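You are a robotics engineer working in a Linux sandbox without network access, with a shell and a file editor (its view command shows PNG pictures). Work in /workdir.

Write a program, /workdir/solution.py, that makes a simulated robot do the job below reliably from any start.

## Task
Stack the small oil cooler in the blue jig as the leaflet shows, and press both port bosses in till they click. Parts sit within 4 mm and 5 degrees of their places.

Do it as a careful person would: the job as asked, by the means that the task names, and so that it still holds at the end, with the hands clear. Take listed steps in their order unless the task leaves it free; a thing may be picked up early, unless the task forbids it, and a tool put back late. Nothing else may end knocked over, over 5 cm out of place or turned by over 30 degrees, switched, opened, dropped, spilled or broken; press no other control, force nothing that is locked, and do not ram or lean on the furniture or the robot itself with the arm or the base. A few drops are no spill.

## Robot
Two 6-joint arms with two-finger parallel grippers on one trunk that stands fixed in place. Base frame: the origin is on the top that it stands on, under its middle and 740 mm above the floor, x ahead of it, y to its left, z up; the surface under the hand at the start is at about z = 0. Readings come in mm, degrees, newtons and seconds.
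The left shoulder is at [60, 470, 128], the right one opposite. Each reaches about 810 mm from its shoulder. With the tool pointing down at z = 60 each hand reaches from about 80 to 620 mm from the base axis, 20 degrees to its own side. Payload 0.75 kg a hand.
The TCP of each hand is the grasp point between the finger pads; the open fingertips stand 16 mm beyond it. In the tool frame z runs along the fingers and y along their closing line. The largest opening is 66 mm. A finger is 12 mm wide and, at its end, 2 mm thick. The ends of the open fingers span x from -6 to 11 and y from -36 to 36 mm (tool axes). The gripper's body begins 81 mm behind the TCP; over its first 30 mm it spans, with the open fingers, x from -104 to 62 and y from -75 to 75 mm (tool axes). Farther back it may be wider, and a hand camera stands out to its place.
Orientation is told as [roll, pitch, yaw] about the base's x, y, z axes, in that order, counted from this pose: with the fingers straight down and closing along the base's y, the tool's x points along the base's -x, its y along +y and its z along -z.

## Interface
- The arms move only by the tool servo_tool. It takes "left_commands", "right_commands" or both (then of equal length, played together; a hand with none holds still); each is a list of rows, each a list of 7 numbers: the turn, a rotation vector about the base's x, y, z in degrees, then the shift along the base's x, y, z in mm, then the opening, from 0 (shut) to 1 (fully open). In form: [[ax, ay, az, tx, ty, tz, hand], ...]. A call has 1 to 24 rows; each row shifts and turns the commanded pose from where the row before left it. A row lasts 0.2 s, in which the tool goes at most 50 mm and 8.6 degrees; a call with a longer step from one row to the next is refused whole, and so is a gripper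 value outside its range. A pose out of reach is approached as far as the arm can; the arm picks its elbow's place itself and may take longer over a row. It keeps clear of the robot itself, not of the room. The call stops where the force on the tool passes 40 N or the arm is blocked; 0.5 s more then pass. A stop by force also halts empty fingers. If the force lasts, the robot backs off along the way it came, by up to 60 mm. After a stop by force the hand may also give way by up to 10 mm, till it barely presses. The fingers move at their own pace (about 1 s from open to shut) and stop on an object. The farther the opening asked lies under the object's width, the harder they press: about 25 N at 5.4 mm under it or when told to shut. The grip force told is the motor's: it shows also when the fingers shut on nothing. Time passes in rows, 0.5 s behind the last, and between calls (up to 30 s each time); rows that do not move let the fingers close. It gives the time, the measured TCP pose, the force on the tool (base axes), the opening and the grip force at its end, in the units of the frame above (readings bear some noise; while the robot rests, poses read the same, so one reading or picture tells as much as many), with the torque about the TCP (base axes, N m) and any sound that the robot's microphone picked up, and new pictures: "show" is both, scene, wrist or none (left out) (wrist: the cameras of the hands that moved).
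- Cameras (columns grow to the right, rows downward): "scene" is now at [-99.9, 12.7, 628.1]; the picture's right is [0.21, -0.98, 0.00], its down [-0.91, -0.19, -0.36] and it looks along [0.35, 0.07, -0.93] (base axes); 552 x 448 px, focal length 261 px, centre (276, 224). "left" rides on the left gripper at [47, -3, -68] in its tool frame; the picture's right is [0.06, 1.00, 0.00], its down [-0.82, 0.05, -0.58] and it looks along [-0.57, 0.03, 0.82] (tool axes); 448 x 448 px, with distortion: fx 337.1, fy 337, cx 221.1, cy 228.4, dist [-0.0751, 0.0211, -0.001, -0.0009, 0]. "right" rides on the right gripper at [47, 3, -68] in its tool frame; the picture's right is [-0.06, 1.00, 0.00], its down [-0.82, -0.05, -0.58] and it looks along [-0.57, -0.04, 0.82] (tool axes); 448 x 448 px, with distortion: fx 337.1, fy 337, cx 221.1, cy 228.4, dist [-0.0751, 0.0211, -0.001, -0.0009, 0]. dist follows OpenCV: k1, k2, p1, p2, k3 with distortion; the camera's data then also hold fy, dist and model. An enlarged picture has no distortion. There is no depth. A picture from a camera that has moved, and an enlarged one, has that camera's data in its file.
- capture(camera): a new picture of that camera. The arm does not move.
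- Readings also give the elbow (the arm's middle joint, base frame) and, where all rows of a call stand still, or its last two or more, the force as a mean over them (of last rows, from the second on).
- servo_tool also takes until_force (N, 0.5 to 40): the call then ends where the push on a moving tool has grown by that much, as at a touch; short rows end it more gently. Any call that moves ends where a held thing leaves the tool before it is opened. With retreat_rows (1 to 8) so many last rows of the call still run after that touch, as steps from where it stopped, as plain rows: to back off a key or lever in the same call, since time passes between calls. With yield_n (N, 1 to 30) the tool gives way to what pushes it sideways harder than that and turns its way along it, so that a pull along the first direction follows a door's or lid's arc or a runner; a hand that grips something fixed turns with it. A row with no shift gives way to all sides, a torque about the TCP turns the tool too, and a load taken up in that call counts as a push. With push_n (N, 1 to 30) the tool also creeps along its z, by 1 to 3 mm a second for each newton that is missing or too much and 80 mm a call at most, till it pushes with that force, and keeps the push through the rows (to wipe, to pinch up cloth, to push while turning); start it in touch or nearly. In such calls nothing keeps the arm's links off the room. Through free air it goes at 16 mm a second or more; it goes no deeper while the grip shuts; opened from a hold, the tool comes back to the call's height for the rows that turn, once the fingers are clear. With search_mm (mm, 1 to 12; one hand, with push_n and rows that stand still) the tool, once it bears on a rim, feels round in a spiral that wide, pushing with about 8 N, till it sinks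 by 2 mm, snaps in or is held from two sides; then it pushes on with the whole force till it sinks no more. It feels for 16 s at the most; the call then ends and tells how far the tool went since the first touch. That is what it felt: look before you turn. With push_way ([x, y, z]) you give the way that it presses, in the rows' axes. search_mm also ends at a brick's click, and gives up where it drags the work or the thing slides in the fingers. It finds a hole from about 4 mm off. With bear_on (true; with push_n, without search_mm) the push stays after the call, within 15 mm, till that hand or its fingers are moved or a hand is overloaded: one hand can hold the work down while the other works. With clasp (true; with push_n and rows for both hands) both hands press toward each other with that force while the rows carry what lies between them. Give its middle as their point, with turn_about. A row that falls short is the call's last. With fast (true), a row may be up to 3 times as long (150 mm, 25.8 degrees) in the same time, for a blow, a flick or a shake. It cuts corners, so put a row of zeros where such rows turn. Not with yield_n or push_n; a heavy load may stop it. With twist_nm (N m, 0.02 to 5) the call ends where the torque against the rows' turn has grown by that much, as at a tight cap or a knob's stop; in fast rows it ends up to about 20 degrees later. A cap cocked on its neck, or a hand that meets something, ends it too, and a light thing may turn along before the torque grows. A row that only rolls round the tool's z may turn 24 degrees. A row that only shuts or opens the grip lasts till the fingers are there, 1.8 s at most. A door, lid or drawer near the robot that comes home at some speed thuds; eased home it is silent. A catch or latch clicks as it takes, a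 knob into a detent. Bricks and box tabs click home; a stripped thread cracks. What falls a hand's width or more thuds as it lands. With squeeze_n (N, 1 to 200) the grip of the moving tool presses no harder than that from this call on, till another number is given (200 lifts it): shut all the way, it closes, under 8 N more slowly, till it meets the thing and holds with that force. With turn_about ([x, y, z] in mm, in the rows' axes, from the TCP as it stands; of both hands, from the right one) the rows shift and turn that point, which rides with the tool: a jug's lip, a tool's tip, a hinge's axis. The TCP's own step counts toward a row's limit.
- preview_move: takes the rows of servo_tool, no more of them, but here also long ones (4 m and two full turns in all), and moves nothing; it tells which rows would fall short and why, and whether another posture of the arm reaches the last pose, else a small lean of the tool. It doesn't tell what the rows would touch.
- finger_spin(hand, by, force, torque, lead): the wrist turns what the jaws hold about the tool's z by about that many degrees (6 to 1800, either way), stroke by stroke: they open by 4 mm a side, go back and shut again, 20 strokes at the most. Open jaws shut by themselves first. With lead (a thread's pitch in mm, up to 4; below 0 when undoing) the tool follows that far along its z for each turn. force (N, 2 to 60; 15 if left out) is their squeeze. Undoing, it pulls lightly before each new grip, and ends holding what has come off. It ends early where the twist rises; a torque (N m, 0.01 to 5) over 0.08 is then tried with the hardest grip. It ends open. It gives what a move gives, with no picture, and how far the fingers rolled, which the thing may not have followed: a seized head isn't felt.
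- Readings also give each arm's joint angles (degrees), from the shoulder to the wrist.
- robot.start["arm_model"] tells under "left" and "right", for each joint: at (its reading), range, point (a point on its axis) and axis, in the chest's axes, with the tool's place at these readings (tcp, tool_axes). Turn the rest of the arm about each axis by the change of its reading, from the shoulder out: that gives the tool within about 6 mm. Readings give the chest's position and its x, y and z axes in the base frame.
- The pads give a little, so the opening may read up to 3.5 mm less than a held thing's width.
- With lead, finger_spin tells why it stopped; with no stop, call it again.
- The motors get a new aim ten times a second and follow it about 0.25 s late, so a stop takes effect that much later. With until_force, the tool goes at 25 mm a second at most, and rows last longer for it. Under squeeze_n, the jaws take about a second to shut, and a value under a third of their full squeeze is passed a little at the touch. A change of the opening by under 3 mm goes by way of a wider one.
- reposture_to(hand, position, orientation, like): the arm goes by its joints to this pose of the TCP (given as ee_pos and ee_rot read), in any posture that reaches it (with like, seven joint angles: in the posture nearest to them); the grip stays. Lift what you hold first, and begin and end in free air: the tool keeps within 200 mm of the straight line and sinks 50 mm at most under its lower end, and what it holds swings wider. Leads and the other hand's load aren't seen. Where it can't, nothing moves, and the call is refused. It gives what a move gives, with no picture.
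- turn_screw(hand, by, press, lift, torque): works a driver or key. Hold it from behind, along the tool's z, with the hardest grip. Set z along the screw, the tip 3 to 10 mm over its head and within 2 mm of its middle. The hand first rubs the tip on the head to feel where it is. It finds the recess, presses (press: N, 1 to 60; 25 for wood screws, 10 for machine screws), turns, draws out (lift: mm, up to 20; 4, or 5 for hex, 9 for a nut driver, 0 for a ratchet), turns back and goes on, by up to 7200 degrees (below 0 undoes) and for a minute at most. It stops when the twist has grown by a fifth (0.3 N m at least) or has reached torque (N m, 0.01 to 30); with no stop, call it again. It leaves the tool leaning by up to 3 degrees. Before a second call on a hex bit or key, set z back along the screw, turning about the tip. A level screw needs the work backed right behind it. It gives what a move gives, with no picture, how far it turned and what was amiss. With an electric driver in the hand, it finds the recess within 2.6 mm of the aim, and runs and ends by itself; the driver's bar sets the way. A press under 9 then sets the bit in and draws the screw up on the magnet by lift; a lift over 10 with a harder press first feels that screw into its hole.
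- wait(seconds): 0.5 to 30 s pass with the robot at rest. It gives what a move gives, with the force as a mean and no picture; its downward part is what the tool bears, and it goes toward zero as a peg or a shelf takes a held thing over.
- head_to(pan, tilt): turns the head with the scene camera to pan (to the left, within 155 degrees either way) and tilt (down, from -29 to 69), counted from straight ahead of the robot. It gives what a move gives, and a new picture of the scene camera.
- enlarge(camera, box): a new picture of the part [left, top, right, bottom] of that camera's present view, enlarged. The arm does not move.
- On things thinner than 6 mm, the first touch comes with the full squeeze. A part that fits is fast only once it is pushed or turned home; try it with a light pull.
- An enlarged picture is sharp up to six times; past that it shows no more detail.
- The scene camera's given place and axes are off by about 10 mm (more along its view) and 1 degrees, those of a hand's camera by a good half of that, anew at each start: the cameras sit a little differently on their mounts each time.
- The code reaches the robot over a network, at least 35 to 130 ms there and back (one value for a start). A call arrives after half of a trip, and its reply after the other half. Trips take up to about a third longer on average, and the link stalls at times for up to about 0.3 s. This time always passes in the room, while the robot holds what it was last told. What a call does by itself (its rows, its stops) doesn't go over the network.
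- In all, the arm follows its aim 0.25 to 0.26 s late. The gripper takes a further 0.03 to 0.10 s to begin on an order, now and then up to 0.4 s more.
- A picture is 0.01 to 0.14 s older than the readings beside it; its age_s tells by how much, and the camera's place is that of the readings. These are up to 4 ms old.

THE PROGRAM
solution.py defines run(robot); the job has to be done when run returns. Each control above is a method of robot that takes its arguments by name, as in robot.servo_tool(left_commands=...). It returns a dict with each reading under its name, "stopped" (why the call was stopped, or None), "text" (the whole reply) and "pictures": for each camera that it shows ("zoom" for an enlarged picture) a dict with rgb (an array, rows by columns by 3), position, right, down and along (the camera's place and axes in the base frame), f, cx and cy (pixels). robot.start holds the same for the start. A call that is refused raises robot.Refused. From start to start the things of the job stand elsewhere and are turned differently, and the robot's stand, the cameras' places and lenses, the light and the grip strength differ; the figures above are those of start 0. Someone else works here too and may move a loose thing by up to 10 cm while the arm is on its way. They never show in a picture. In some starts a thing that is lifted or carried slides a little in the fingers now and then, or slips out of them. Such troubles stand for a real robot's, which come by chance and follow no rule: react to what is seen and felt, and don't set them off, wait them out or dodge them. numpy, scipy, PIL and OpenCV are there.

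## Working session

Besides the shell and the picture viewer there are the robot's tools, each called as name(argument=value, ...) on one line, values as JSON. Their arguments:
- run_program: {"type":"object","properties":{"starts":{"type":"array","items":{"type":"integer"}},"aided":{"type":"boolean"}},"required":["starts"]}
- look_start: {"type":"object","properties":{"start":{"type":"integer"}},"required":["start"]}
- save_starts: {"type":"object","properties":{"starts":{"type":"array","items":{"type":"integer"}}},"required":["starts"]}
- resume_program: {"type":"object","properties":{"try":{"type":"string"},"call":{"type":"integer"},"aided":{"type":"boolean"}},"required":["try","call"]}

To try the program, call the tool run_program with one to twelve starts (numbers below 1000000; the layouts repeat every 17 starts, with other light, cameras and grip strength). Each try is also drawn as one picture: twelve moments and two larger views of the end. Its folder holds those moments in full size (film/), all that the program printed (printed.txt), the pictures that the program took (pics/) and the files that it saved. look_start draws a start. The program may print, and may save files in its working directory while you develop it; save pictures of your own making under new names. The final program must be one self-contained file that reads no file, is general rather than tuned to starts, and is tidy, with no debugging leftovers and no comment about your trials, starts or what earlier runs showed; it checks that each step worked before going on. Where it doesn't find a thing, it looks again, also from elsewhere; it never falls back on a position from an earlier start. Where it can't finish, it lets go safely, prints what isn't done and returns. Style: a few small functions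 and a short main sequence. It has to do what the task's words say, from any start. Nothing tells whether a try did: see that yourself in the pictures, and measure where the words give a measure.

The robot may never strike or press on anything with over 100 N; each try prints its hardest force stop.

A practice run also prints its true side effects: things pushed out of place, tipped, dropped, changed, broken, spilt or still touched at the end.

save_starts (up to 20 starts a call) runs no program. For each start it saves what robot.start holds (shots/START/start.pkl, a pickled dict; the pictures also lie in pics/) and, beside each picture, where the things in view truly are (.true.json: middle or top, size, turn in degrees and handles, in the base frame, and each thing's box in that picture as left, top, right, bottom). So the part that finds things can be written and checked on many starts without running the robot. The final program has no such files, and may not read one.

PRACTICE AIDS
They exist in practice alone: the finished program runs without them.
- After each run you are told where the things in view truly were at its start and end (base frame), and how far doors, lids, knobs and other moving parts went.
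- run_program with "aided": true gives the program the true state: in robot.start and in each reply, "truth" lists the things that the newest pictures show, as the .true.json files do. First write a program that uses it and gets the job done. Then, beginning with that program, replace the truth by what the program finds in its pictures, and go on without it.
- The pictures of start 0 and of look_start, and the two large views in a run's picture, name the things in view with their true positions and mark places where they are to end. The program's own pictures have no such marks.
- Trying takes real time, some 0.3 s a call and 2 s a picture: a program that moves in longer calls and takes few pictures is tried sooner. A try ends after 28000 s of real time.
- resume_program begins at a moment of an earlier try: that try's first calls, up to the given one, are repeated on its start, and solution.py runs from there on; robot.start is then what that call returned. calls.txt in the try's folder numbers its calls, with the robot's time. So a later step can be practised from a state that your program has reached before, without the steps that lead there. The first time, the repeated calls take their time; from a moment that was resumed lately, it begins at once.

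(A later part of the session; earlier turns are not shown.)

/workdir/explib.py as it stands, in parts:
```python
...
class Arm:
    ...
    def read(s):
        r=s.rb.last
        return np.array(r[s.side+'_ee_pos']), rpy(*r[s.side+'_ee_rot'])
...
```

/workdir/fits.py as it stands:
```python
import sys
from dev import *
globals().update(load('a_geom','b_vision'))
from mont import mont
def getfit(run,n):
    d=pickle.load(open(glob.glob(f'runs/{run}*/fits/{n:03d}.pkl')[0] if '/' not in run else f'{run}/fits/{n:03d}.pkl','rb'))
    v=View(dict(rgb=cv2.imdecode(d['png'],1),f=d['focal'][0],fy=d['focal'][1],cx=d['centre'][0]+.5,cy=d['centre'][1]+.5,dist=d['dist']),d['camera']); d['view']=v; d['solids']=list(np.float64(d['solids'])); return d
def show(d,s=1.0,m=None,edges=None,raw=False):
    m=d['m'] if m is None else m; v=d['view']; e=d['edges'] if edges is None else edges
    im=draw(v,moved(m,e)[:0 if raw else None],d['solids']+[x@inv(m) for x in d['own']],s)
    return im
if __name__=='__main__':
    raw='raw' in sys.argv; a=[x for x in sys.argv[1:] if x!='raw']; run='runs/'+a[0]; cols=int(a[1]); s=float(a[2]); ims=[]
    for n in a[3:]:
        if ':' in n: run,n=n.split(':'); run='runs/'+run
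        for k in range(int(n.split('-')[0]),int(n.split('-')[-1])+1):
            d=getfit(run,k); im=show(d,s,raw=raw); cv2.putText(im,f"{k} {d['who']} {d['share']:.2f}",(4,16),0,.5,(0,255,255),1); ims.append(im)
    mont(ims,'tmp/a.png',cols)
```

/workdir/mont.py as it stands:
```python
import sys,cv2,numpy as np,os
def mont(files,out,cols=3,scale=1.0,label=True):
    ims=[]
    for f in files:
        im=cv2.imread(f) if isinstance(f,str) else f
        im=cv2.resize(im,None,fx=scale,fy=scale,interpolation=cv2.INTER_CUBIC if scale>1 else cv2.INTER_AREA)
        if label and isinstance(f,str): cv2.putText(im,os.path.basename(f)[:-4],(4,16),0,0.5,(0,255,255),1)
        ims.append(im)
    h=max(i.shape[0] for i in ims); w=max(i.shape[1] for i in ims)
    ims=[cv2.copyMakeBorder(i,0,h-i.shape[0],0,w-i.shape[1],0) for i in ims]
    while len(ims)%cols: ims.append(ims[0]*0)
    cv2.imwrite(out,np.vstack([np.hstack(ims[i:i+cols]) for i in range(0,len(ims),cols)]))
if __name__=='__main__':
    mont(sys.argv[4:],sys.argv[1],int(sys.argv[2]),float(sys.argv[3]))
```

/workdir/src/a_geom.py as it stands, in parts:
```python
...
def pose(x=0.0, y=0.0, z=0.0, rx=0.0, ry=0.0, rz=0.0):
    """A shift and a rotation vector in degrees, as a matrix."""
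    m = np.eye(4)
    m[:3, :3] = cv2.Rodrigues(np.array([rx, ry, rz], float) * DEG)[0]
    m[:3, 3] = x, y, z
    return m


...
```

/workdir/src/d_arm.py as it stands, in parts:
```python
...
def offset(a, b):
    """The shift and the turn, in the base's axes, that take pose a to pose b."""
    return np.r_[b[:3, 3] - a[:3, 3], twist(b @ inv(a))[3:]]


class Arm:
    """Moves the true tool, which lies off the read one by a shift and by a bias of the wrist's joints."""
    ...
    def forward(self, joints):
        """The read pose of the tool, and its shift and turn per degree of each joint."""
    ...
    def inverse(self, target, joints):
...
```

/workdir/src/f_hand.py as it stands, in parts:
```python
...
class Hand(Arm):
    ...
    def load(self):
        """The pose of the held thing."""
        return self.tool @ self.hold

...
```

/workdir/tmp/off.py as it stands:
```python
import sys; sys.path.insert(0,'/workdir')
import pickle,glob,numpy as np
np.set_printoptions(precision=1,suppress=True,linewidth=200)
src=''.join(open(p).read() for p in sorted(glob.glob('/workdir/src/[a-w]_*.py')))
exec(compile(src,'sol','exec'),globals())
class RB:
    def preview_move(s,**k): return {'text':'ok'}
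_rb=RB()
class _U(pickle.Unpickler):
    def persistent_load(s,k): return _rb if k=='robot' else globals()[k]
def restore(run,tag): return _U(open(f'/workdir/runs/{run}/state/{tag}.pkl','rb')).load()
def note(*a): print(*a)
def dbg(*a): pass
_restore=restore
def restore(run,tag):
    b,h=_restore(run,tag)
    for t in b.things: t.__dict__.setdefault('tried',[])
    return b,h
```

run_program(starts=[20,17,6,9])

```text
start 20: the program ran to its end; ended at 466 s after 337 calls; force stops 0; side effects: none; picture: runs/035_start20/film.png
truly, at the start (base frame, mm): lower tank middle [56.0, 172.0, 15.0], turned -119.0 degrees; flat tube middle [260.0, 310.0, 64.0], turned -81.0 degrees; flat tube middle [265.0, 280.0, 64.0], turned -81.0 degrees; flat tube middle [270.0, 250.0, 64.0], turned -81.0 degrees; flat tube middle [275.0, 221.0, 64.0], turned -81.0 degrees; flat tube middle [279.0, 191.0, 64.0], turned -81.0 degrees; flat tube middle [284.0, 161.0, 64.0], turned -81.0 degrees; side plate middle [256.0, 337.0, 64.0], turned -81.0 degrees; side plate middle [289.0, 130.0, 64.0], turned -81.0 degrees; fin strip middle [248.0, -191.0, 46.0], turned -88.0 degrees; fin strip middle [249.0, -221.0, 46.0], turned -88.0 degrees; fin strip middle [250.0, -251.0, 46.0], turned -88.0 degrees; fin strip middle [251.0, -281.0, 46.0], turned -88.0 degrees; fin strip middle [253.0, -311.0, 46.0], turned -88.0 degrees; fin strip middle [254.0, -341.0, 46.0], turned -88.0 degrees; fin strip middle [255.0, -371.0, 46.0], turned -88.0 degrees
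truly, at the end (base frame, mm): lower tank middle [56.0, 172.0, 15.0], turned -119.0 degrees; flat tube middle [260.0, 309.0, 64.0], turned -81.0 degrees; flat tube middle [265.0, 280.0, 64.0], turned -81.0 degrees; flat tube middle [270.0, 250.0, 64.0], turned -81.0 degrees; flat tube middle [275.0, 220.0, 64.0], turned -81.0 degrees; flat tube middle [279.0, 191.0, 64.0], turned -81.0 degrees; flat tube middle [284.0, 161.0, 64.0], turned -81.0 degrees; side plate middle [256.0, 337.0, 64.0], turned -81.0 degrees; side plate middle [289.0, 129.0, 64.0], turned -81.0 degrees; fin strip middle [248.0, -191.0, 46.0], turned -88.0 degrees; fin strip middle [249.0, -221.0, 46.0], turned -88.0 degrees; fin strip middle [250.0, -251.0, 46.0], turned -88.0 degrees; fin strip middle [251.0, -281.0, 46.0], turned -88.0 degrees; fin strip middle [253.0, -311.0, 46.0], turned -88.0 degrees; fin strip middle [254.0, -341.0, 46.0], turned -88.0 degrees; fin strip middle [255.0, -371.0, 46.0], turned -88.0 degrees
Not finished: the left arm did not get there: out of reach. Not in place: lower tank, boss 1, boss 2, tube 1, tube 2, tube 3, tube 4, tube 5, tube 6, side plate 1, side plate 2, fin strip 1, fin strip 2, fin strip 3, fin strip 4, fin strip 5, fin strip 6, fin strip 7.

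start 17: the program ran to its end; ended at 570 s after 379 calls; force stops 0; side effects: none; picture: runs/035_start17/film.png
truly, at the start (base frame, mm): lower tank middle [97.0, 307.0, 15.0], turned 78.0 degrees; flat tube middle [250.0, 270.0, 64.0], turned -75.0 degrees; flat tube middle [258.0, 241.0, 64.0], turned -75.0 degrees; flat tube middle [266.0, 212.0, 64.0], turned -75.0 degrees; flat tube middle [274.0, 183.0, 64.0], turned -75.0 degrees; flat tube middle [281.0, 154.0, 64.0], turned -75.0 degrees; flat tube middle [289.0, 125.0, 64.0], turned -75.0 degrees; side plate middle [243.0, 297.0, 64.0], turned -75.0 degrees; side plate middle [297.0, 94.0, 64.0], turned -75.0 degrees; fin strip middle [293.0, -88.0, 46.0], turned -90.0 degrees; fin strip middle [293.0, -118.0, 46.0], turned -90.0 degrees; fin strip middle [293.0, -148.0, 46.0], turned -90.0 degrees; fin strip middle [293.0, -178.0, 46.0], turned -90.0 degrees; fin strip middle [293.0, -208.0, 46.0], turned -90.0 degrees; fin strip middle [293.0, -238.0, 46.0], turned -90.0 degrees; fin strip middle [293.0, -268.0, 46.0], turned -90.0 degrees
truly, at the end (base frame, mm): lower tank middle [97.0, 307.0, 15.0], turned 78.0 degrees; flat tube middle [250.0, 270.0, 64.0], turned -75.0 degrees; flat tube middle [258.0, 241.0, 64.0], turned -75.0 degrees; flat tube middle [266.0, 212.0, 64.0], turned -75.0 degrees; flat tube middle [274.0, 183.0, 64.0], turned -75.0 degrees; flat tube middle [281.0, 154.0, 64.0], turned -75.0 degrees; flat tube middle [289.0, 125.0, 64.0], turned -75.0 degrees; side plate middle [243.0, 297.0, 64.0], turned -75.0 degrees; side plate middle [297.0, 94.0, 64.0], turned -75.0 degrees; fin strip middle [293.0, -88.0, 46.0], turned -90.0 degrees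; fin strip middle [293.0, -118.0, 46.0], turned -90.0 degrees; fin strip middle [293.0, -148.0, 46.0], turned -90.0 degrees; fin strip middle [293.0, -178.0, 46.0], turned -90.0 degrees; fin strip middle [293.0, -208.0, 46.0], turned -90.0 degrees; fin strip middle [293.0, -238.0, 46.0], turned -90.0 degrees; fin strip middle [293.0, -268.0, 46.0], turned -90.0 degrees

start 6: the program ran to its end; ended at 583 s after 347 calls; force stops 0; side effects: none; picture: runs/035_start6/film.png
truly, at the start (base frame, mm): lower tank middle [85.0, 286.0, 15.0], turned -84.0 degrees; flat tube middle [249.0, 332.0, 64.0], turned -103.0 degrees; flat tube middle [243.0, 303.0, 64.0], turned -103.0 degrees; flat tube middle [236.0, 274.0, 64.0], turned -103.0 degrees; flat tube middle [229.0, 244.0, 64.0], turned -103.0 degrees; flat tube middle [223.0, 215.0, 64.0], turned -103.0 degrees; flat tube middle [216.0, 186.0, 64.0], turned -103.0 degrees; side plate middle [255.0, 359.0, 64.0], turned -103.0 degrees; side plate middle [209.0, 155.0, 64.0], turned -103.0 degrees; fin strip middle [227.0, -201.0, 46.0], turned -98.0 degrees; fin strip middle [223.0, -230.0, 46.0], turned -98.0 degrees; fin strip middle [219.0, -260.0, 46.0], turned -98.0 degrees; fin strip middle [215.0, -290.0, 46.0], turned -98.0 degrees; fin strip middle [211.0, -320.0, 46.0], turned -98.0 degrees; fin strip middle [207.0, -349.0, 46.0], turned -98.0 degrees; fin strip middle [203.0, -379.0, 46.0], turned -98.0 degrees
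truly, at the end (base frame, mm): lower tank middle [85.0, 286.0, 15.0], turned -84.0 degrees; flat tube middle [249.0, 332.0, 64.0], turned -103.0 degrees; flat tube middle [243.0, 303.0, 64.0], turned -103.0 degrees; flat tube middle [236.0, 274.0, 64.0], turned -103.0 degrees; flat tube middle [229.0, 244.0, 64.0], turned -103.0 degrees; flat tube middle [223.0, 215.0, 64.0], turned -103.0 degrees; flat tube middle [216.0, 186.0, 64.0], turned -103.0 degrees; side plate middle [255.0, 359.0, 64.0], turned -103.0 degrees; side plate middle [209.0, 155.0, 64.0], turned -103.0 degrees; fin strip middle [227.0, -201.0, 46.0], turned -98.0 degrees; fin strip middle [223.0, -230.0, 46.0], turned -98.0 degrees; fin strip middle [219.0, -260.0, 46.0], turned -98.0 degrees; fin strip middle [215.0, -290.0, 46.0], turned -98.0 degrees; fin strip middle [211.0, -320.0, 46.0], turned -98.0 degrees; fin strip middle [207.0, -349.0, 46.0], turned -98.0 degrees; fin strip middle [203.0, -379.0, 46.0], turned -98.0 degrees

start 9: the program ran to its end; ended at 582 s after 360 calls; force stops 0; side effects: none; picture: runs/035_start9/film.png
truly, at the start (base frame, mm): lower tank middle [146.0, 303.0, 15.0], turned -122.0 degrees; flat tube middle [276.0, 361.0, 64.0], turned -77.0 degrees; flat tube middle [283.0, 332.0, 64.0], turned -77.0 degrees; flat tube middle [290.0, 303.0, 64.0], turned -77.0 degrees; flat tube middle [296.0, 273.0, 64.0], turned -77.0 degrees; flat tube middle [303.0, 244.0, 64.0], turned -77.0 degrees; flat tube middle [310.0, 215.0, 64.0], turned -77.0 degrees; side plate middle [270.0, 388.0, 64.0], turned -77.0 degrees; side plate middle [317.0, 184.0, 64.0], turned -77.0 degrees; fin strip middle [303.0, -207.0, 46.0], turned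 -108.0 degrees; fin strip middle [294.0, -236.0, 46.0], turned -108.0 degrees; fin strip middle [285.0, -264.0, 46.0], turned -108.0 degrees; fin strip middle [275.0, -293.0, 46.0], turned -108.0 degrees; fin strip middle [266.0, -321.0, 46.0], turned -108.0 degrees; fin strip middle [257.0, -350.0, 46.0], turned -108.0 degrees; fin strip middle [247.0, -379.0, 46.0], turned -108.0 degrees
truly, at the end (base frame, mm): lower tank middle [146.0, 303.0, 15.0], turned -122.0 degrees; flat tube middle [276.0, 361.0, 64.0], turned -77.0 degrees; flat tube middle [283.0, 332.0, 64.0], turned -77.0 degrees; flat tube middle [290.0, 303.0, 64.0], turned -77.0 degrees; flat tube middle [296.0, 273.0, 64.0], turned -77.0 degrees; flat tube middle [303.0, 244.0, 64.0], turned -77.0 degrees; flat tube middle [310.0, 215.0, 64.0], turned -77.0 degrees; side plate middle [270.0, 388.0, 64.0], turned -77.0 degrees; side plate middle [316.0, 189.0, 64.0], turned -77.0 degrees; fin strip middle [303.0, -207.0, 46.0], turned -108.0 degrees; fin strip middle [294.0, -236.0, 46.0], turned -108.0 degrees; fin strip middle [285.0, -264.0, 46.0], turned -108.0 degrees; fin strip middle [275.0, -293.0, 46.0], turned -108.0 degrees; fin strip middle [266.0, -321.0, 46.0], turned -108.0 degrees; fin strip middle [257.0, -350.0, 46.0], turned -108.0 degrees; fin strip middle [247.0, -379.0, 46.0], turned -108.0 degrees
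```

```bash
cd /workdir; for s in 20 17 6 9; do echo "--- $s"; grep -E "trouble|stances|==|recovered|!!|DONE|placed" runs/035_start$s/log.txt | cut -c1-200 | tail -32; done
```

```text
--- 20
28 == header plate right 0.0 [0. 0. 9.] 0 180 42.0
60 header plate placed 1 [ 0.2 -0.2  0.   0.   0.1  0.2]
62 == upper tank right 0.0 [-18.   0.  18.] 0 0 42.0
98 upper tank placed 1 [-0.1 -0.1  0.   0.  -0.  -0. ]
101 == boss 2 left -10.0 [ 0.  0. 17.] 0 120 68.0
121 !! heard: snap
285 !! trouble the boss 2 does not go in
290 !! heard: pop
292 !! left hand out of reach, approached as far as the arm can: row 2 (row 2: the arm would meet the robot's body; short by 11.0 mm and 3.0 degrees)
292 !! trouble the left arm did not get there: out of reach
298 !! left hand out of reach, approached as far as the arm can: row 1 (row 1: the arm would meet the robot's body; short by 14.0 mm and 2.0 degrees)
298 !! trouble the left arm did not get there: out of reach
308 !! left hand out of reach, approached as far as the arm can: row 2 (row 2: the arm would meet the robot's body; short by 6.0 mm and 2.0 degrees)
308 !! trouble the left arm did not get there: out of reach
316 !! left hand out of reach, approached as far as the arm can: row 2 (row 2: the arm would meet the robot's body; short by 4.0 mm and 0.0 degrees)
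316 !! trouble the left arm did not get there: out of reach
--- 17
28 == header plate right 0.0 [0. 0. 9.] 0 180 42.0
60 header plate placed 1 [ 0.2 -0.3 -0.   0.3  0.   0.1]
62 == upper tank right 0.0 [ 0.  0. 18.] 0 0 42.0
95 upper tank placed 1 [-0.3  0.8 -0.   0.1  0.   0. ]
97 == boss 2 left 0.0 [ 0.  0. 17.] 0 200 68.0
129 !! heard: snap
134 boss 2 placed 1 [ 0.9 -0.4  0.   0.   0.   0. ]
185 == aside left boss 1 55 [ 0.  0. 17.] -5 [195.6 497.    0.    0.    0.  140. ] [-35.  225.   13.2   0.   90.    0. ]
214 == FLIP1 True
217 == aside left boss 1 145 [ 0.  0. 17.] 12 [-33.9 222.   13.2  15.7  89.   15.7] [-20. 225.  24.   0. 180.   0.]
247 == FLIP2 True
256 stances [81. 66. 56. 91.]
256 recovered [array([ 91.9, 312.3,  77.7]), array([-20.5, 222.1,  -0. ])]
278 == aside left boss 1 50 [ 0.  0. 13.] 0 [-20.5 222.1  24.   61.9 169.    0. ] [-35.  225.   13.2   0.   90.    0. ]
311 == aside left boss 1 55 [ 0.  0. 17.] 0 [-36.3 225.9  13.2  -0.   90.   -0. ] [-20.  225.    0.    0.    0.  116.6]
339 == boss 1 left 0.0 [ 0.  0. 17.] 0 200 86.0
367 !! heard: snap
372 boss 1 placed 1 [ 0.7 -0.4 -0.   0.   0.   0. ]
372 ALL DONE
--- 6
28 == header plate right 0.0 [-22.   0.   9.] 0 180 42.0
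36 !! trouble the right hand does not see the header plate where it was
44 stances [87. 77. 47. 53.]
45 stances [82. 76. 45. 49.]
45 recovered [array([ 74.9, 286. ,  97.4]), array([ 122.5, -315. ,   83.3]), array([  -9.2, -245. ,  117.6]), array([-24.2, 233.2,  -0.4]), array([225. ,  47.1,  -1.1])]
47 == header plate right 0.0 [0. 0. 9.] 5 180 42.0
81 header plate placed 1 [-0.2 -0.2  0.   0.   0.1  0. ]
83 == upper tank right 0.0 [-18.   0.  18.] 0 0 42.0
115 upper tank placed 1 [-0.5  0.2 -0.   0.  -0.  -0. ]
117 == boss 2 right 10.0 [ 0.  0. 17.] 0 340 67.99999999999997
147 !! heard: snap
152 boss 2 placed 1 [ 0.7  0.1  0.  -0.   0.1  0. ]
156 == aside left boss 1 55 [ 0.  0. 17.] 0 [-24.2 233.2   0.    0.    0.  -20.4] [-35.  225.   13.2   0.   90.    0. ]
189 == FLIP1 True
191 == aside left boss 1 145 [ 0.  0. 17.] 12 [-35.7 223.8  13.2  15.7  89.   15.7] [-20. 225.  24.   0. 180.   0.]
220 == FLIP2 True
229 stances [81. 66. 53. 91.]
229 recovered [array([ 74.9, 286. ,  97.4]), array([-24.7, 217.3,  -0. ])]
245 == aside left boss 1 50 [ 0.  0. 13.] 0 [-24.7 217.3  24.   64.2 168.1   0. ] [-35.  225.   13.2   0.   90.    0. ]
278 == aside left boss 1 55 [ 0.  0. 17.] 0 [-36.  226.5  13.2  -0.   90.   -0. ] [-20.  225.    0.    0.    0.  116.6]
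306 == boss 1 left 0.0 [ 0.  0. 17.] 0 220 85.99999999999994
335 !! heard: snap
340 boss 1 placed 1 [-0.1  0.8  0.  -0.  -0.   0. ]
340 ALL DONE
--- 9
24 == header plate right 0.0 [0. 0. 9.] 0 180 42.0
55 header plate placed 1 [ 0.5 -0.1 -0.   0.1 -0.  -0. ]
57 == upper tank right -10.0 [ 0.  0. 18.] 0 0 42.0
91 upper tank placed 1 [ 0.6  0.1 -0.   0.2  0.1  0.1]
93 == boss 1 right 10.0 [ 0.  0. 17.] 0 340 68.00371453361706
128 !! heard: snap
133 boss 1 placed 1 [-1.   0.4 -0.  -0.  -0.  -0. ]
143 == aside left boss 2 -40 [ 0.  0. 17.] 0 [318.5  94.9   0.    0.    0.  160. ] [330.   10.   13.2 -69.3  69.3  69.3]
174 !! the left wrist leant on something, up to 5 N
176 == FLIP1 True
178 == aside right boss 2 145 [ 0.  0. 17.] 12 [330.2   9.8  13.2 -58.6  83.7  83.7] [330.   0.  24.   0. 180.   0.]
211 == FLIP2 True
219 stances [67. 54. 54. 86.]
219 recovered [array([162.1, 298.3,  57.8]), array([338.5,   4.3,  -0. ])]
235 == aside right boss 2 50 [ 0.  0. 13.] 0 [338.5   4.3  24.  -30.3 177.4  -0. ] [330.  -15.   13.2 -69.3  69.3  69.3]
278 == aside left boss 2 -40 [ 0.  0. 17.] 0 [330.4 -15.4  13.2 -69.3 -69.3 -69.3] [ 330.   -25.     0.    -0.    -0.  -153.4]
315 == boss 2 left 10.0 [ 0.  0. 17.] 0 200 86.00371453361706
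348 !! heard: snap
353 boss 2 placed 1 [ 0.8 -0.   0.  -0.   0.  -0. ]
353 ALL DONE
```

```bash
cd /workdir && awk '$1>=101 && $1<=150' runs/035_start20/log.txt | cut -c1-210; echo ...; awk '$1>=278 && $1<=320' runs/035_start20/log.txt | cut -c1-210
```

```text
101 == boss 2 left -10.0 [ 0.  0. 17.] 0 120 68.0
107   fit032 visit 0.91 [-6.1  0.  13.7 -0.3  0.1 -0. ] 
111   fit033 fit_group 0.83 [  4.7  -0.7 -10.9  -0.1  -0.   -0.2] [0.4 0.3 1.8 1.  0.9 1.9]
115 gripped t 177.5 gap 25.4 F [2.5, -0.2, 2.1] fix [-10.5   7.5  -5.1] [-4.5 -0.9 -0.4] 
117 lifted t 182.3 gap 25.4 F [-1.4, 0.2, -2.7] fix [-10.5   7.5  -5.1] [-4.5 -0.9 -0.4] 
118   fit034 see_held 0.73 [-0.3 -0.1 -2.1 -0.   0.6 -0. ] [0.5 0.3 1.1 1.  2.  1. ]
121 !! heard: snap
122   fit035 see_held 0.64 [ 0.4  0.  -0.2 -0.   0.1 -0. ] [0.3 0.3 0.8 0.5 0.9 0.5]
122   fit036 see_held 0.63 [ 0.6  0.  -0.8 -0.   0.4 -0. ] [0.4 0.3 1.3 1.  2.1 8.9]
122   fit037 see_held 0.63 [ 0.7  0.1 -1.2 -0.   0.3  0. ] [0.5 0.3 1.5 1.  1.8 3. ]
131   fit038 see_held 0.57 [ 0.1  0.  -0.3  0.   0.1 -0. ] [0.3 0.3 0.8 0.5 0.9 0.5]
131   fit039 fit_group 0.28 [-6.9  7.6  0.9  0.2  0.2 -0.2] [0.6 0.8 2.3 1.2 1.2 1.4]
131 first t 200.9 gap 25.4 F [-0.7, 7.2, -2.3] err [22.5 -2.   0.8 -0.2  0.2  0.2] fix [-11.    9.6  -2.3] [-4.2 -0.8 -0.7] snap
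134   fit040 see_held 0.64 [ 0.   0.  -0.2  0.   0.   0. ] [0.3 0.3 0.8 0.5 0.9 0.5]
134   fit041 fit_group 0.57 [-0.2  0.1  0.1 -0.  -0.  -0. ] [0.7 1.1 1.  0.4 0.4 0.4]
134 hover t 203.4 gap 25.4 F [2.2, -11.8, 2.8] err [ 0.5  0.6 -0.8 -0.   0.2 -0. ] fix [-11.2   9.5  -2.4] [-4.2 -0.8 -0.7] snap
135 lowered 2.5 t 205.2 gap 25.4 F [1.2, -6.2, 3.8] err [ 0.9  0.2  8.8  0.6 -0.3 -0.3] fix [-11.2   9.5  -2.4] [-4.2 -0.8 -0.7] 
136 lowered 2.5 t 206.8 gap 25.4 F [-1.4, 1.0, 6.0] err [ 2.2 -0.   8.6  0.6 -0.4 -0.3] fix [-11.2   9.5  -2.4] [-4.2 -0.8 -0.7] 
137 lowered 2.5 t 208.4 gap 25.4 F [-1.1, -4.0, 7.8] err [ 2.6 -0.5  8.4  0.5 -0.3 -0.4] fix [-11.2   9.5  -2.4] [-4.2 -0.8 -0.7] 
140   fit042 see_held 0.7 [ 0.   0.  -0.9 -0.   6.6 -0. ] [0.5 0.2 0.9 0.5 1.9 0.5]
140   fit043 see_held 0.76 [-0.   0.1 -1.   0.1 13.2 -0.2] [0.6 0.3 1.  0.9 1.9 6.5]
140   fit044 fit_group 0.15 [ 3.4 -1.9 -0.1 -0.  -0.1 -0.1] [2.  3.4 2.6 1.2 1.2 1.2]
140 first t 210.4 gap 25.4 F [-0.2, 6.1, -3.4] err [16.9 -0.8 -3.1 -0.2 13.2 -0.1] fix [-11.2   9.5  -2.4] [-4.2 -0.8 -0.7] 
144   fit045 see_held 0.69 [ 0.2 -0.  -0.2  0.   0.2 -0. ] [0.5 0.2 0.7 0.5 0.9 0.5]
144   fit046 fit_group 0.34 [-0.8 -0.  -0.1  0.  -0.  -0.1] [0.5 0.8 1.  0.4 0.4 0.4]
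144 hover t 215.2 gap 25.4 F [0.9, -4.4, -1.5] err [-0.2  0.5  1.3  0.3  0.6  0.1] fix [-11.2   9.5  -2.4] [-4.2 -0.8 -0.7] 
145 lowered 2.5 t 217.1 gap 25.4 F [-1.0, -2.0, 3.2] err [ 2.3 -0.9  5.7 -0.1 -0.3 -0.1] fix [-11.2   9.5  -2.4] [-4.2 -0.8 -0.7] 
146 lowered 2.5 t 218.4 gap 25.4 F [0.7, -9.6, 8.0] err [ 3.9 -0.8  5.4  0.  -0.7 -0.3] fix [-11.2   9.5  -2.4] [-4.2 -0.8 -0.7] 
147 lowered 2.5 t 220.0 gap 25.4 F [-2.7, 1.5, 1.4] err [ 4.8 -1.1  5.5  0.1 -0.8 -0.1] fix [-11.2   9.5  -2.4] [-4.2 -0.8 -0.7] 
150   fit047 see_held 0.73 [ 0.4  0.  -0.1  0.1  3.5  0. ] [0.6 0.2 0.9 0.5 1.8 0.5]
150   fit048 see_held 0.74 [ 0.4  0.  -0.1  0.2  4.5  0.5] [0.7 0.3 1.  0.9 2.  6.8]
150   fit049 see_held 0.75 [ 0.6  0.  -0.4  0.2  3.4  0.1] [0.8 0.3 1.2 0.9 1.8 2.9]
150   fit050 fit_group 0.17 [-7.7  7.2 -1.1  0.2  0.2 -0.1] [1.2 0.9 2.6 1.2 1.2 1.5]
150 first t 222.2 gap 25.4 F [1.2, -2.4, -1.1] err [21.7 -0.3 -0.8 -0.3  3.3  0.3] fix [-11.2   9.5  -2.4] [-4.2 -0.8 -0.7] 
...
279   fit097 see_held 0.75 [-0.1 -0.   0.1 -0.   0.  -0. ] [0.6 0.2 0.6 0.5 0.9 0.5]
279   fit098 fit_group 0.27 [ 0.2  0.4  0.1 -0.   0.   0. ] [0.7 0.7 0.9 0.4 0.4 0.4]
279 hover t 372.2 gap 25.3 F [1.5, -3.3, -2.8] err [-0.4  0.7 -0.9 -0.4  0.  -0.1] fix [-10.   10.7  -4.5] [-4.3 -1.1 -1.2] 
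280 lowered 2.5 t 374.4 gap 25.3 F [1.8, -5.4, -2.5] err [ 2.   2.   6.7  0.7 -0.3  0.1] fix [-10.   10.7  -4.5] [-4.3 -1.1 -1.2] 
281 lowered 2.5 t 376.0 gap 25.3 F [-0.8, 3.2, -2.0] err [-0.4 -1.   3.6  0.   0.  -0.2] fix [-10.   10.7  -4.5] [-4.3 -1.1 -1.2] 
282 lowered 0 t 377.4 gap 25.3 F [-2.1, 4.7, -3.5] err [ 0.6 -0.2  3.   0.3 -0.1  0. ] fix [-10.   10.7  -4.5] [-4.3 -1.1 -1.2] 
283 lowered -5 t 378.9 gap 25.3 F [-0.8, 0.2, -1.6] err [ 1.1  1.6 -1.5  0.3 -0.2  0. ] fix [-10.   10.7  -4.5] [-4.3 -1.1 -1.2] 
284 lowered -9 t 380.5 gap 25.3 F [-1.2, 2.8, 2.6] err [ 1.1  2.  -2.1  0.7 -0.5 -0. ] fix [-10.   10.7  -4.5] [-4.3 -1.1 -1.2] 
285 lowered -13 t 382.3 gap 25.3 F [0.9, 3.7, 7.1] err [ 1.2  1.9 -2.1  0.7 -0.4  0.1] fix [-10.   10.7  -4.5] [-4.3 -1.1 -1.2] 
285 !! trouble the boss 2 does not go in
290 !! heard: pop
290 lowered 14 t 398.1 gap 25.4 F [13.6, -8.1, 20.0] err [11.9  5.6 37.7  0.7 -5.9  2.4] fix [-10.5   7.5  -5.1] [-4.5 -0.9 -0.4] pop
292 !! left hand out of reach, approached as far as the arm can: row 2 (row 2: the arm would meet the robot's body; short by 11.0 mm and 3.0 degrees)
292 !! trouble the left arm did not get there: out of reach
298 !! left hand out of reach, approached as far as the arm can: row 1 (row 1: the arm would meet the robot's body; short by 14.0 mm and 2.0 degrees)
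298 !! trouble the left arm did not get there: out of reach
306 lowered 14 t 419.8 gap 25.3 F [1.7, 0.5, 13.7] err [ 9.6  5.7 23.2  2.1 -2.8  0.7] fix [-10.5   7.5  -5.1] [-4.5 -0.9 -0.4] pop
308 !! left hand out of reach, approached as far as the arm can: row 2 (row 2: the arm would meet the robot's body; short by 6.0 mm and 2.0 degrees)
308 !! trouble the left arm did not get there: out of reach
314 lowered 14 t 433.4 gap 25.4 F [0.0, -0.2, 10.4] err [ 0.  -1.5 22.  -0.3  0.1  0.2] fix [-10.5   7.5  -5.1] [-4.5 -0.9 -0.4] pop
316 !! left hand out of reach, approached as far as the arm can: row 2 (row 2: the arm would meet the robot's body; short by 4.0 mm and 0.0 degrees)
316 !! trouble the left arm did not get there: out of reach
```

```bash
cd /workdir && awk '$1>=143 && $1<=176' runs/035_start9/log.txt | cut -c1-210; python3 - <<'EOF'
import pickle
L=pickle.load(open('/workdir/runs/035_start9/log.pkl','rb'))
for k in (173,174,175):
    n,kw,r=L[k]; print(k,n,r.get('left_ee_pos'),r.get('left_ee_rot'),r.get('left_joint angles'),r.get('left_elbow'))
print(L[174][2]['text'][:600])
EOF
```

```text
143 == aside left boss 2 -40 [ 0.  0. 17.] 0 [318.5  94.9   0.    0.    0.  160. ] [330.   10.   13.2 -69.3  69.3  69.3]
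150   fit043 visit 0.91 [-3.4  2.7 12.4  0.4  0.2  0. ] 
154   fit044 fit_group 0.88 [ 3.1  3.  -8.8  0.2  0.1 -0.1] [0.5 0.2 1.6 0.9 0.9 1.9]
161 gripped t 240.4 gap 25.6 F [-0.6, 1.1, 1.2] fix [19.4  0.3 -6.3] [ 1.6 -0.1  0. ] 
162 lifted t 243.0 gap 25.6 F [0.7, -2.0, -1.5] fix [19.4  0.3 -6.3] [ 1.6 -0.1  0. ] 
163   fit045 see_held 0.9 [-0.8  0.9 -0.9 -0.1  0.1  0. ] [0.4 0.2 1.1 1.  1.8 1. ]
167 lowered 14 t 252.6 gap 25.7 F [1.3, -0.4, 1.2] err [11.2 -1.7  3.2 -0.2  0.9  0. ] fix [19.4  0.3 -6.3] [ 1.6 -0.1  0. ] 
172 lowered 10 t 259.8 gap 25.7 F [-2.9, 0.6, 0.2] err [ 9.7 -1.8  0.6 -0.4  0.2 -0.3] fix [19.4  0.3 -6.3] [ 1.6 -0.1  0. ] 
173 lowered 8 t 261.6 gap 25.7 F [-2.8, 2.1, 0.7] err [10.3 -0.7 -0.1 -0.1 -0.2 -0.2] fix [19.4  0.3 -6.3] [ 1.6 -0.1  0. ] 
174 !! the left wrist leant on something, up to 5 N
174 lowered 6 t 263.0 gap 25.7 F [-3.0, 2.3, 0.9] err [ 8.8  0.2 -0.2 -0.1 -0.2 -0.2] fix [19.4  0.3 -6.3] [ 1.6 -0.1  0. ] 
176 == FLIP1 True
173 servo_tool [308.6, 35.2, 37.2] [1.6, -49.5, -92.5] [48.6, 22.3, 0.0, 113.7, 85.0, 30.6, -115.8] [173.2, 344.6, 383.7]
174 servo_tool [309.5, 35.1, 35.7] [1.7, -49.5, -92.6] [48.5, 22.6, 0.0, 113.6, 85.3, 30.6, -116.3] [173.8, 343.4, 381.8]
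175 servo_tool [310.4, 35.1, 35.6] [1.9, -49.4, -92.5] [48.5, 22.6, 0.0, 113.6, 85.4, 30.3, -116.3] [173.8, 343.4, 381.8]
time: 263.0
left_ee_pos: [309.5, 35.1, 35.7]
left_ee_rot: [1.7, -49.5, -92.6]
left_wrist_force: [-3.0, 2.3, 0.9]
left_torque: [-0.03, 0.06, 0.01]
left_finger_gap: 25.7
left_grip_force: 33.0
left_joint angles: [48.5, 22.6, 0.0, 113.6, 85.3, 30.6, -116.3]
left_elbow: [173.8, 343.4, 381.8]
right_ee_pos: [308.0, -451.2, 262.5]
right_ee_rot: [0.5, 14.9, 2.3]
right_wrist_force: [-0.3, -0.1, 0.7]
right_torque: [0.03, -0.03, -0.01]
right_finger_gap: 65.9
right_grip_force: 0.1
right_joint angles: [3.6, -11.1, 0.0, 96.9, 0.9, 109.1, 1.5]
right_elbow: [61.8, -470.1, 433.9]
left joints allow a turn about 
```

```bash
cd /workdir && python3 fits.py 035_start20 4 0.85 32-35 38 39 41 44 && cp tmp/a.png tmp/b.png; python3 - <<'EOF'
import pickle
L=pickle.load(open('/workdir/runs/035_start20/log.pkl','rb'))
for k in range(115,132):
    n,kw,r=L[k]; print(k,n,len(kw.get('left_commands',[])),r.get('left_ee_pos'),r.get('left_ee_rot'),r.get('left_wrist_force'),r.get('heard'))
print([l for l in L[121][2]['text'].split('\n') if 'heard' in l or 'stop' in l])
EOF
```

```text
115 servo_tool 1 [199.3, 440.9, 33.3] [-3.4, 9.7, -17.2] [2.5, -0.2, 2.1] None
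116 servo_tool 8 [212.9, 441.8, 33.3] [-3.7, 10.2, -17.8] [-3.6, 0.3, -0.8] None
117 servo_tool 10 [224.6, 435.1, 96.3] [-4.6, 10.0, -19.0] [-1.4, 0.2, -2.7] None
118 enlarge 0 None None None None
119 preview_move 13 None None None None
120 servo_tool 24 [216.0, 3.6, 136.8] [-2.8, 4.9, -133.1] [-3.1, 8.4, -3.0] None
121 servo_tool 7 [165.0, -47.2, 79.6] [-3.9, 6.5, -147.6] [1.1, 6.7, 2.3] snap
122 enlarge 0 None None None None
123 servo_tool 4 [165.6, -46.5, 79.6] [-3.5, 5.6, -148.0] [2.7, -4.3, 0.4] None
124 servo_tool 4 [165.3, -44.3, 80.1] [-3.8, 5.6, -148.1] [1.0, 4.0, -5.0] None
125 servo_tool 4 [165.1, -43.9, 80.2] [-3.8, 5.7, -147.9] [3.4, -12.2, 0.8] None
126 servo_tool 4 [163.7, -43.1, 87.4] [-3.6, 5.2, -148.2] [1.4, -6.0, -1.9] None
127 servo_tool 4 [164.2, -44.6, 95.3] [-2.3, 5.2, -148.1] [1.1, -7.4, -1.3] None
128 servo_tool 4 [164.8, -43.8, 96.5] [-2.4, 5.1, -147.9] [0.3, -4.1, -2.1] None
129 servo_tool 6 [146.7, -54.0, 96.1] [-2.5, 5.3, -147.8] [-0.7, 7.2, -2.3] None
130 capture 0 None None None None
131 enlarge 0 None None None None
['heard: snap']
```

View /workdir/tmp/b.png

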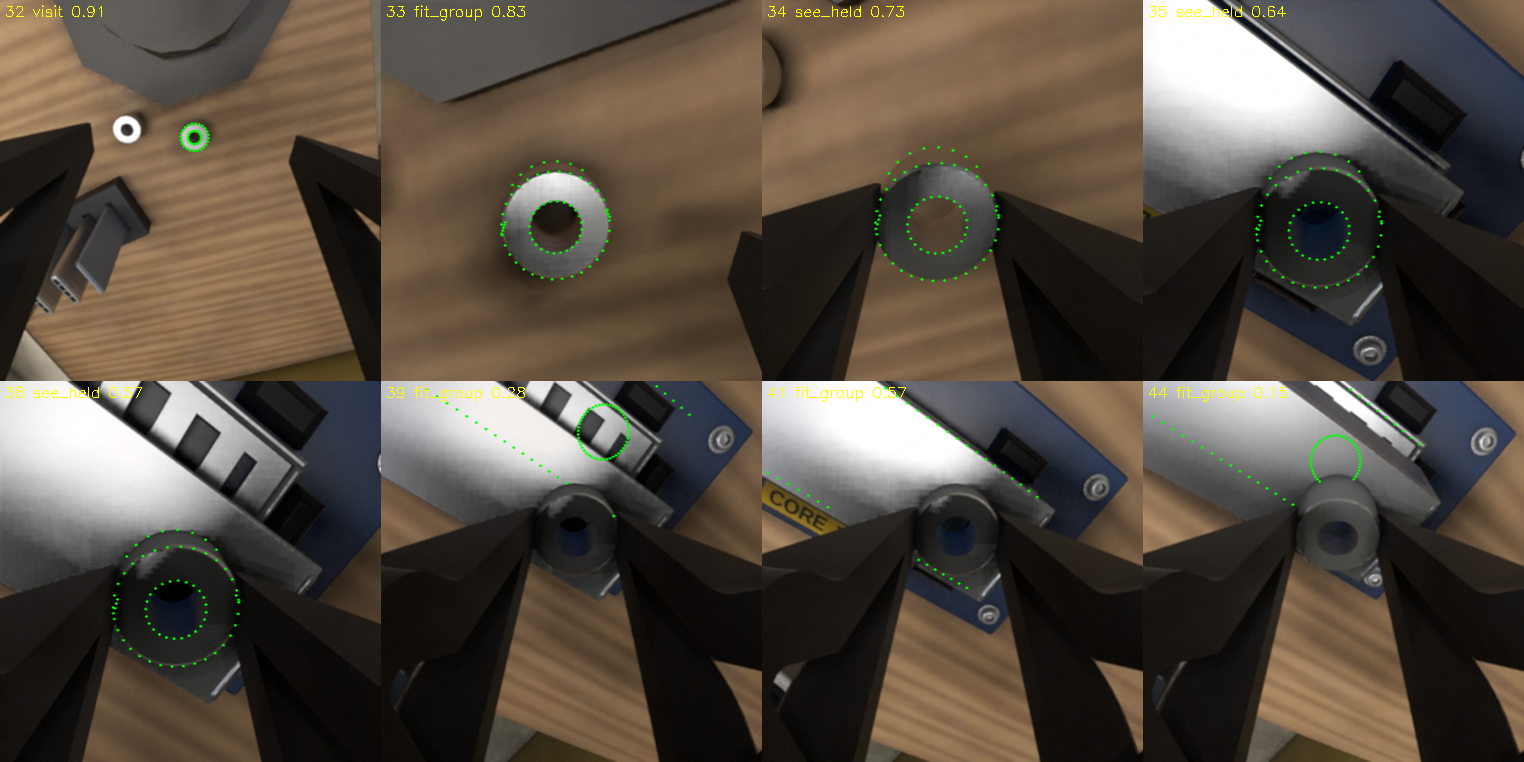

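View /workdir/runs/035_start20/film.png

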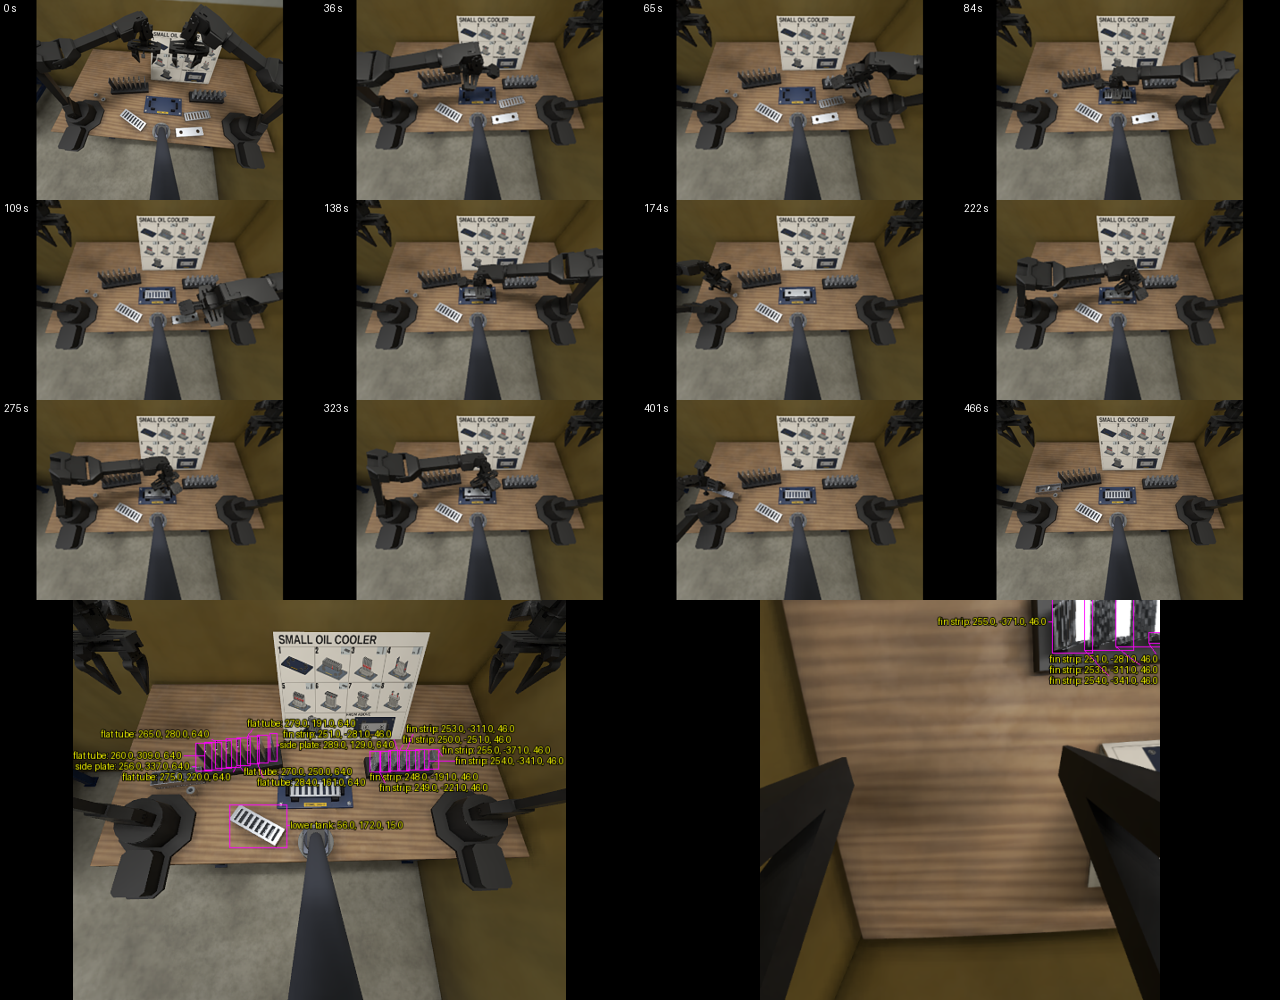

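```bash
cd /workdir && cat > tmp/sag.py <<'EOF'
exec(open('/workdir/tmp/off.py').read())
import re
rows=[]
for d in sorted(glob.glob('runs/03[0-5]_start*')+glob.glob('runs/028_start*')):
    try: L=pickle.load(open(d+'/log.pkl','rb'))
    except: continue
    lifted=[int(l.split()[0]) for l in open(d+'/log.txt') if ' lifted ' in l]
    for k in lifted:
        side='left' if 'left_commands' in L[k][1] else 'right'
        j=k+1
        while j<len(L) and L[j][0]!='servo_tool': j+=1
        while j<len(L) and L[j][0]=='servo_tool': j+=1
        if j>=len(L) or L[j][0]!='enlarge' or L[j-1][2]['stopped']: continue
        p0=np.array(L[j-1][2][side+'_ee_pos']); i=j+1
        while L[i][0]=='servo_tool' and L[i+1][0]=='servo_tool': i+=1
        p1=np.array(L[i-1][2][side+'_ee_pos']) if i>j+1 else p0
        b=np.array([60,470 if side=='left' else -470]); src=np.array(L[k][2][side+'_ee_pos'])
        rows.append((d[5:],k,side,np.linalg.norm(src[:2]-b),np.linalg.norm(p0[:2]-b),p0[2],*(p0-p1)))
E=np.array([r[3:] for r in rows]); print(len(E),np.percentile(E[:,5],[0,1,5,25,50,75,95,100]))
for r in sorted(rows,key=lambda r:r[-1])[:14]: print(r[:3],np.array(r[3:]))
EOF
python3 tmp/sag.py
```

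```text
320 [-19.6 -17.9 -14.   -9.   -6.5  -3.8   0.    9.1]
('031_start13', 156, 'left') [210.5 486.8  92.8  -1.2  -1.1 -19.6]
('028_start13', 70, 'left') [212.9 508.4  48.3  -0.8  -0.5 -18.4]
('033_start17', 1348, 'left') [197.5 447.1 204.3  -6.   -4.8 -18.3]
('033_start17', 954, 'left') [196.3 447.2 207.8  -4.7  -3.9 -18.1]
('035_start20', 117, 'left') [168.3 527.8  79.6   0.2  -3.4 -16.9]
('031_start0', 417, 'left') [159.2 442.5  96.2  -5.8   1.  -16.5]
('033_start32', 724, 'right') [212.  493.9 162.3  -0.9   4.9 -16.4]
('031_start8', 127, 'left') [197.  534.3  85.4  -3.9  -0.1 -16. ]
('032_start4', 42, 'right') [201.8 426.6  47.9  -1.   -0.5 -16. ]
('033_start27', 448, 'right') [270.4 501.3 222.8  -2.8   6.  -15.7]
('033_start27', 754, 'left') [148.5 439.  207.4   0.5  -5.9 -15.6]
('031_start2', 115, 'left') [230.7 583.2  78.8  10.8  -0.7 -15.3]
('033_start17', 743, 'left') [195.9 442.5 206.2  -1.2  -3.6 -15.1]
('033_start17', 1155, 'left') [195.9 446.5 207.6  -6.1  -2.9 -14.7]
```

```bash
cd /workdir && cat > tmp/sag2.py <<'EOF'
exec(open('/workdir/tmp/off.py').read())
np.set_printoptions(precision=2)
out={}
for d in sorted(glob.glob('runs/033_start*')+glob.glob('runs/035_start*')):
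    L=pickle.load(open(d+'/log.pkl','rb')); rb=RB(); rb.start=L[0][2]
    for side in ('left','right'):
        a=Arm(rb,side); aim=a.aim; X=[]
        for k,(n,kw,r) in enumerate(L):
            if n!='servo_tool' or side+'_commands' not in kw: continue
            aims=[]
            for row in kw[side+'_commands']:
                m=pose(0,0,0,*row[:3])@aim; m[:3,3]=aim[:3,3]+row[3:6]; aim=m; aims.append(m)
            a.note(r)
            if r['stopped'] or 'out of reach' in r['text']: aim=a.forward(a.joints)[0]; continue
            if len(aims)<8 or len(aims)==24 or abs(offset(aims[-2],aims[-3])).max()>1e-6: continue
            q2,q1=a.inverse(aims[-2],a.joints),a.inverse(aims[-1],a.joints); way=np.sign(q2-q1)*(abs(q2-q1)>.01)
            t=a.forward(a.joints); J=t[1]
            X.append(np.r_[q2-a.joints,way,J[2],a.gap<60,t[0][2,3],a.joints])
        out[d[5:],side]=X=np.array(X)
        if len(X)<25: continue
        s=''
        for j in (1,2,4):
            A=np.c_[np.ones(len(X)),X[:,12+j],X[:,6+j]]; ok=X[:,6+j]!=0
            for _ in range(3):
                c=np.linalg.lstsq(A[ok],X[ok,j],rcond=None)[0]; e=X[:,j]-A@c; ok=(abs(e)<3*e[ok].std())&(X[:,6+j]!=0)
            s+=f' | j{j} {c} sd {e[ok].std():.2f}'
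        print(d[5:],side[0],len(X),s)
pickle.dump(out,open('tmp/sag.pkl','wb'))
EOF
python3 tmp/sag2.py
```

```text
033_start17 l 152  | j1 [2.15 0.3  0.85] sd 0.75 | j2 [1.34 0.34 0.13] sd 0.95 | j4 [-0.17 -0.17 -0.07] sd 0.98
033_start17 r 72  | j1 [0.97 0.19 1.12] sd 0.26 | j2 [1.28 0.26 0.33] sd 0.36 | j4 [-0.02 -0.24  0.14] sd 0.29
033_start20 l 95  | j1 [0.25 0.12 0.95] sd 0.36 | j2 [-1.23 -0.35  0.52] sd 0.58 | j4 [-1.16  0.44  0.2 ] sd 0.60
033_start20 r 73  | j1 [0.66 0.2  1.26] sd 0.41 | j2 [1.53 0.09 0.44] sd 0.50 | j4 [-1.63 -0.04  0.1 ] sd 0.50
033_start23 l 55  | j1 [0.61 0.13 1.24] sd 0.34 | j2 [1.86 0.29 0.5 ] sd 0.67 | j4 [-1.44 -0.74  0.42] sd 0.81
033_start27 l 88  | j1 [0.61 0.14 0.98] sd 0.32 | j2 [1.45 0.24 0.42] sd 0.52 | j4 [-0.8  -0.54  0.3 ] sd 0.68
033_start27 r 76  | j1 [1.31 0.2  1.06] sd 0.42 | j2 [0.91 0.06 0.38] sd 0.56 | j4 [-1.47 -0.41  0.12] sd 0.53
033_start28 l 77  | j1 [0.42 0.11 0.87] sd 0.30 | j2 [1.56 0.3  0.48] sd 0.43 | j4 [-0.55 -0.32  0.31] sd 0.53
033_start28 r 75  | j1 [1.29 0.2  1.17] sd 0.51 | j2 [1.49 0.15 0.31] sd 0.57 | j4 [-1.26 -0.6   0.23] sd 0.49
033_start32 l 83  | j1 [0.36 0.14 1.05] sd 0.21 | j2 [0.88 0.14 0.35] sd 0.40 | j4 [-0.78 -0.13  0.24] sd 0.56
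033_start32 r 83  | j1 [0.74 0.16 1.15] sd 0.52 | j2 [-1.38 -0.42  0.32] sd 0.64 | j4 [-1.43  0.43  0.07] sd 0.69
035_start17 l 38  | j1 [0.51 0.11 0.96] sd 0.50 | j2 [-0.15 -0.08  0.42] sd 0.53 | j4 [-0.48 -0.14  0.29] sd 0.67
035_start20 l 32  | j1 [1.39 0.43 0.57] sd 0.86 | j2 [2.81 0.43 0.77] sd 1.10 | j4 [-1.94 -0.82  0.35] sd 0.97
035_start6 l 29  | j1 [1.7  0.33 0.97] sd 0.54 | j2 [-0.9  -0.21  0.33] sd 0.47 | j4 [-0.08 -0.21  0.07] sd 0.42
035_start6 r 26  | j1 [1.24 0.22 1.02] sd 0.39 | j2 [-0.16 -0.01  0.39] sd 0.46 | j4 [-0.22 -0.33  0.28] sd 0.38
035_start9 r 37  | j1 [1.35 0.13 1.23] sd 0.76 | j2 [1.87 0.37 0.22] sd 1.23 | j4 [-0.72 -0.39  0.07] sd 0.64
```

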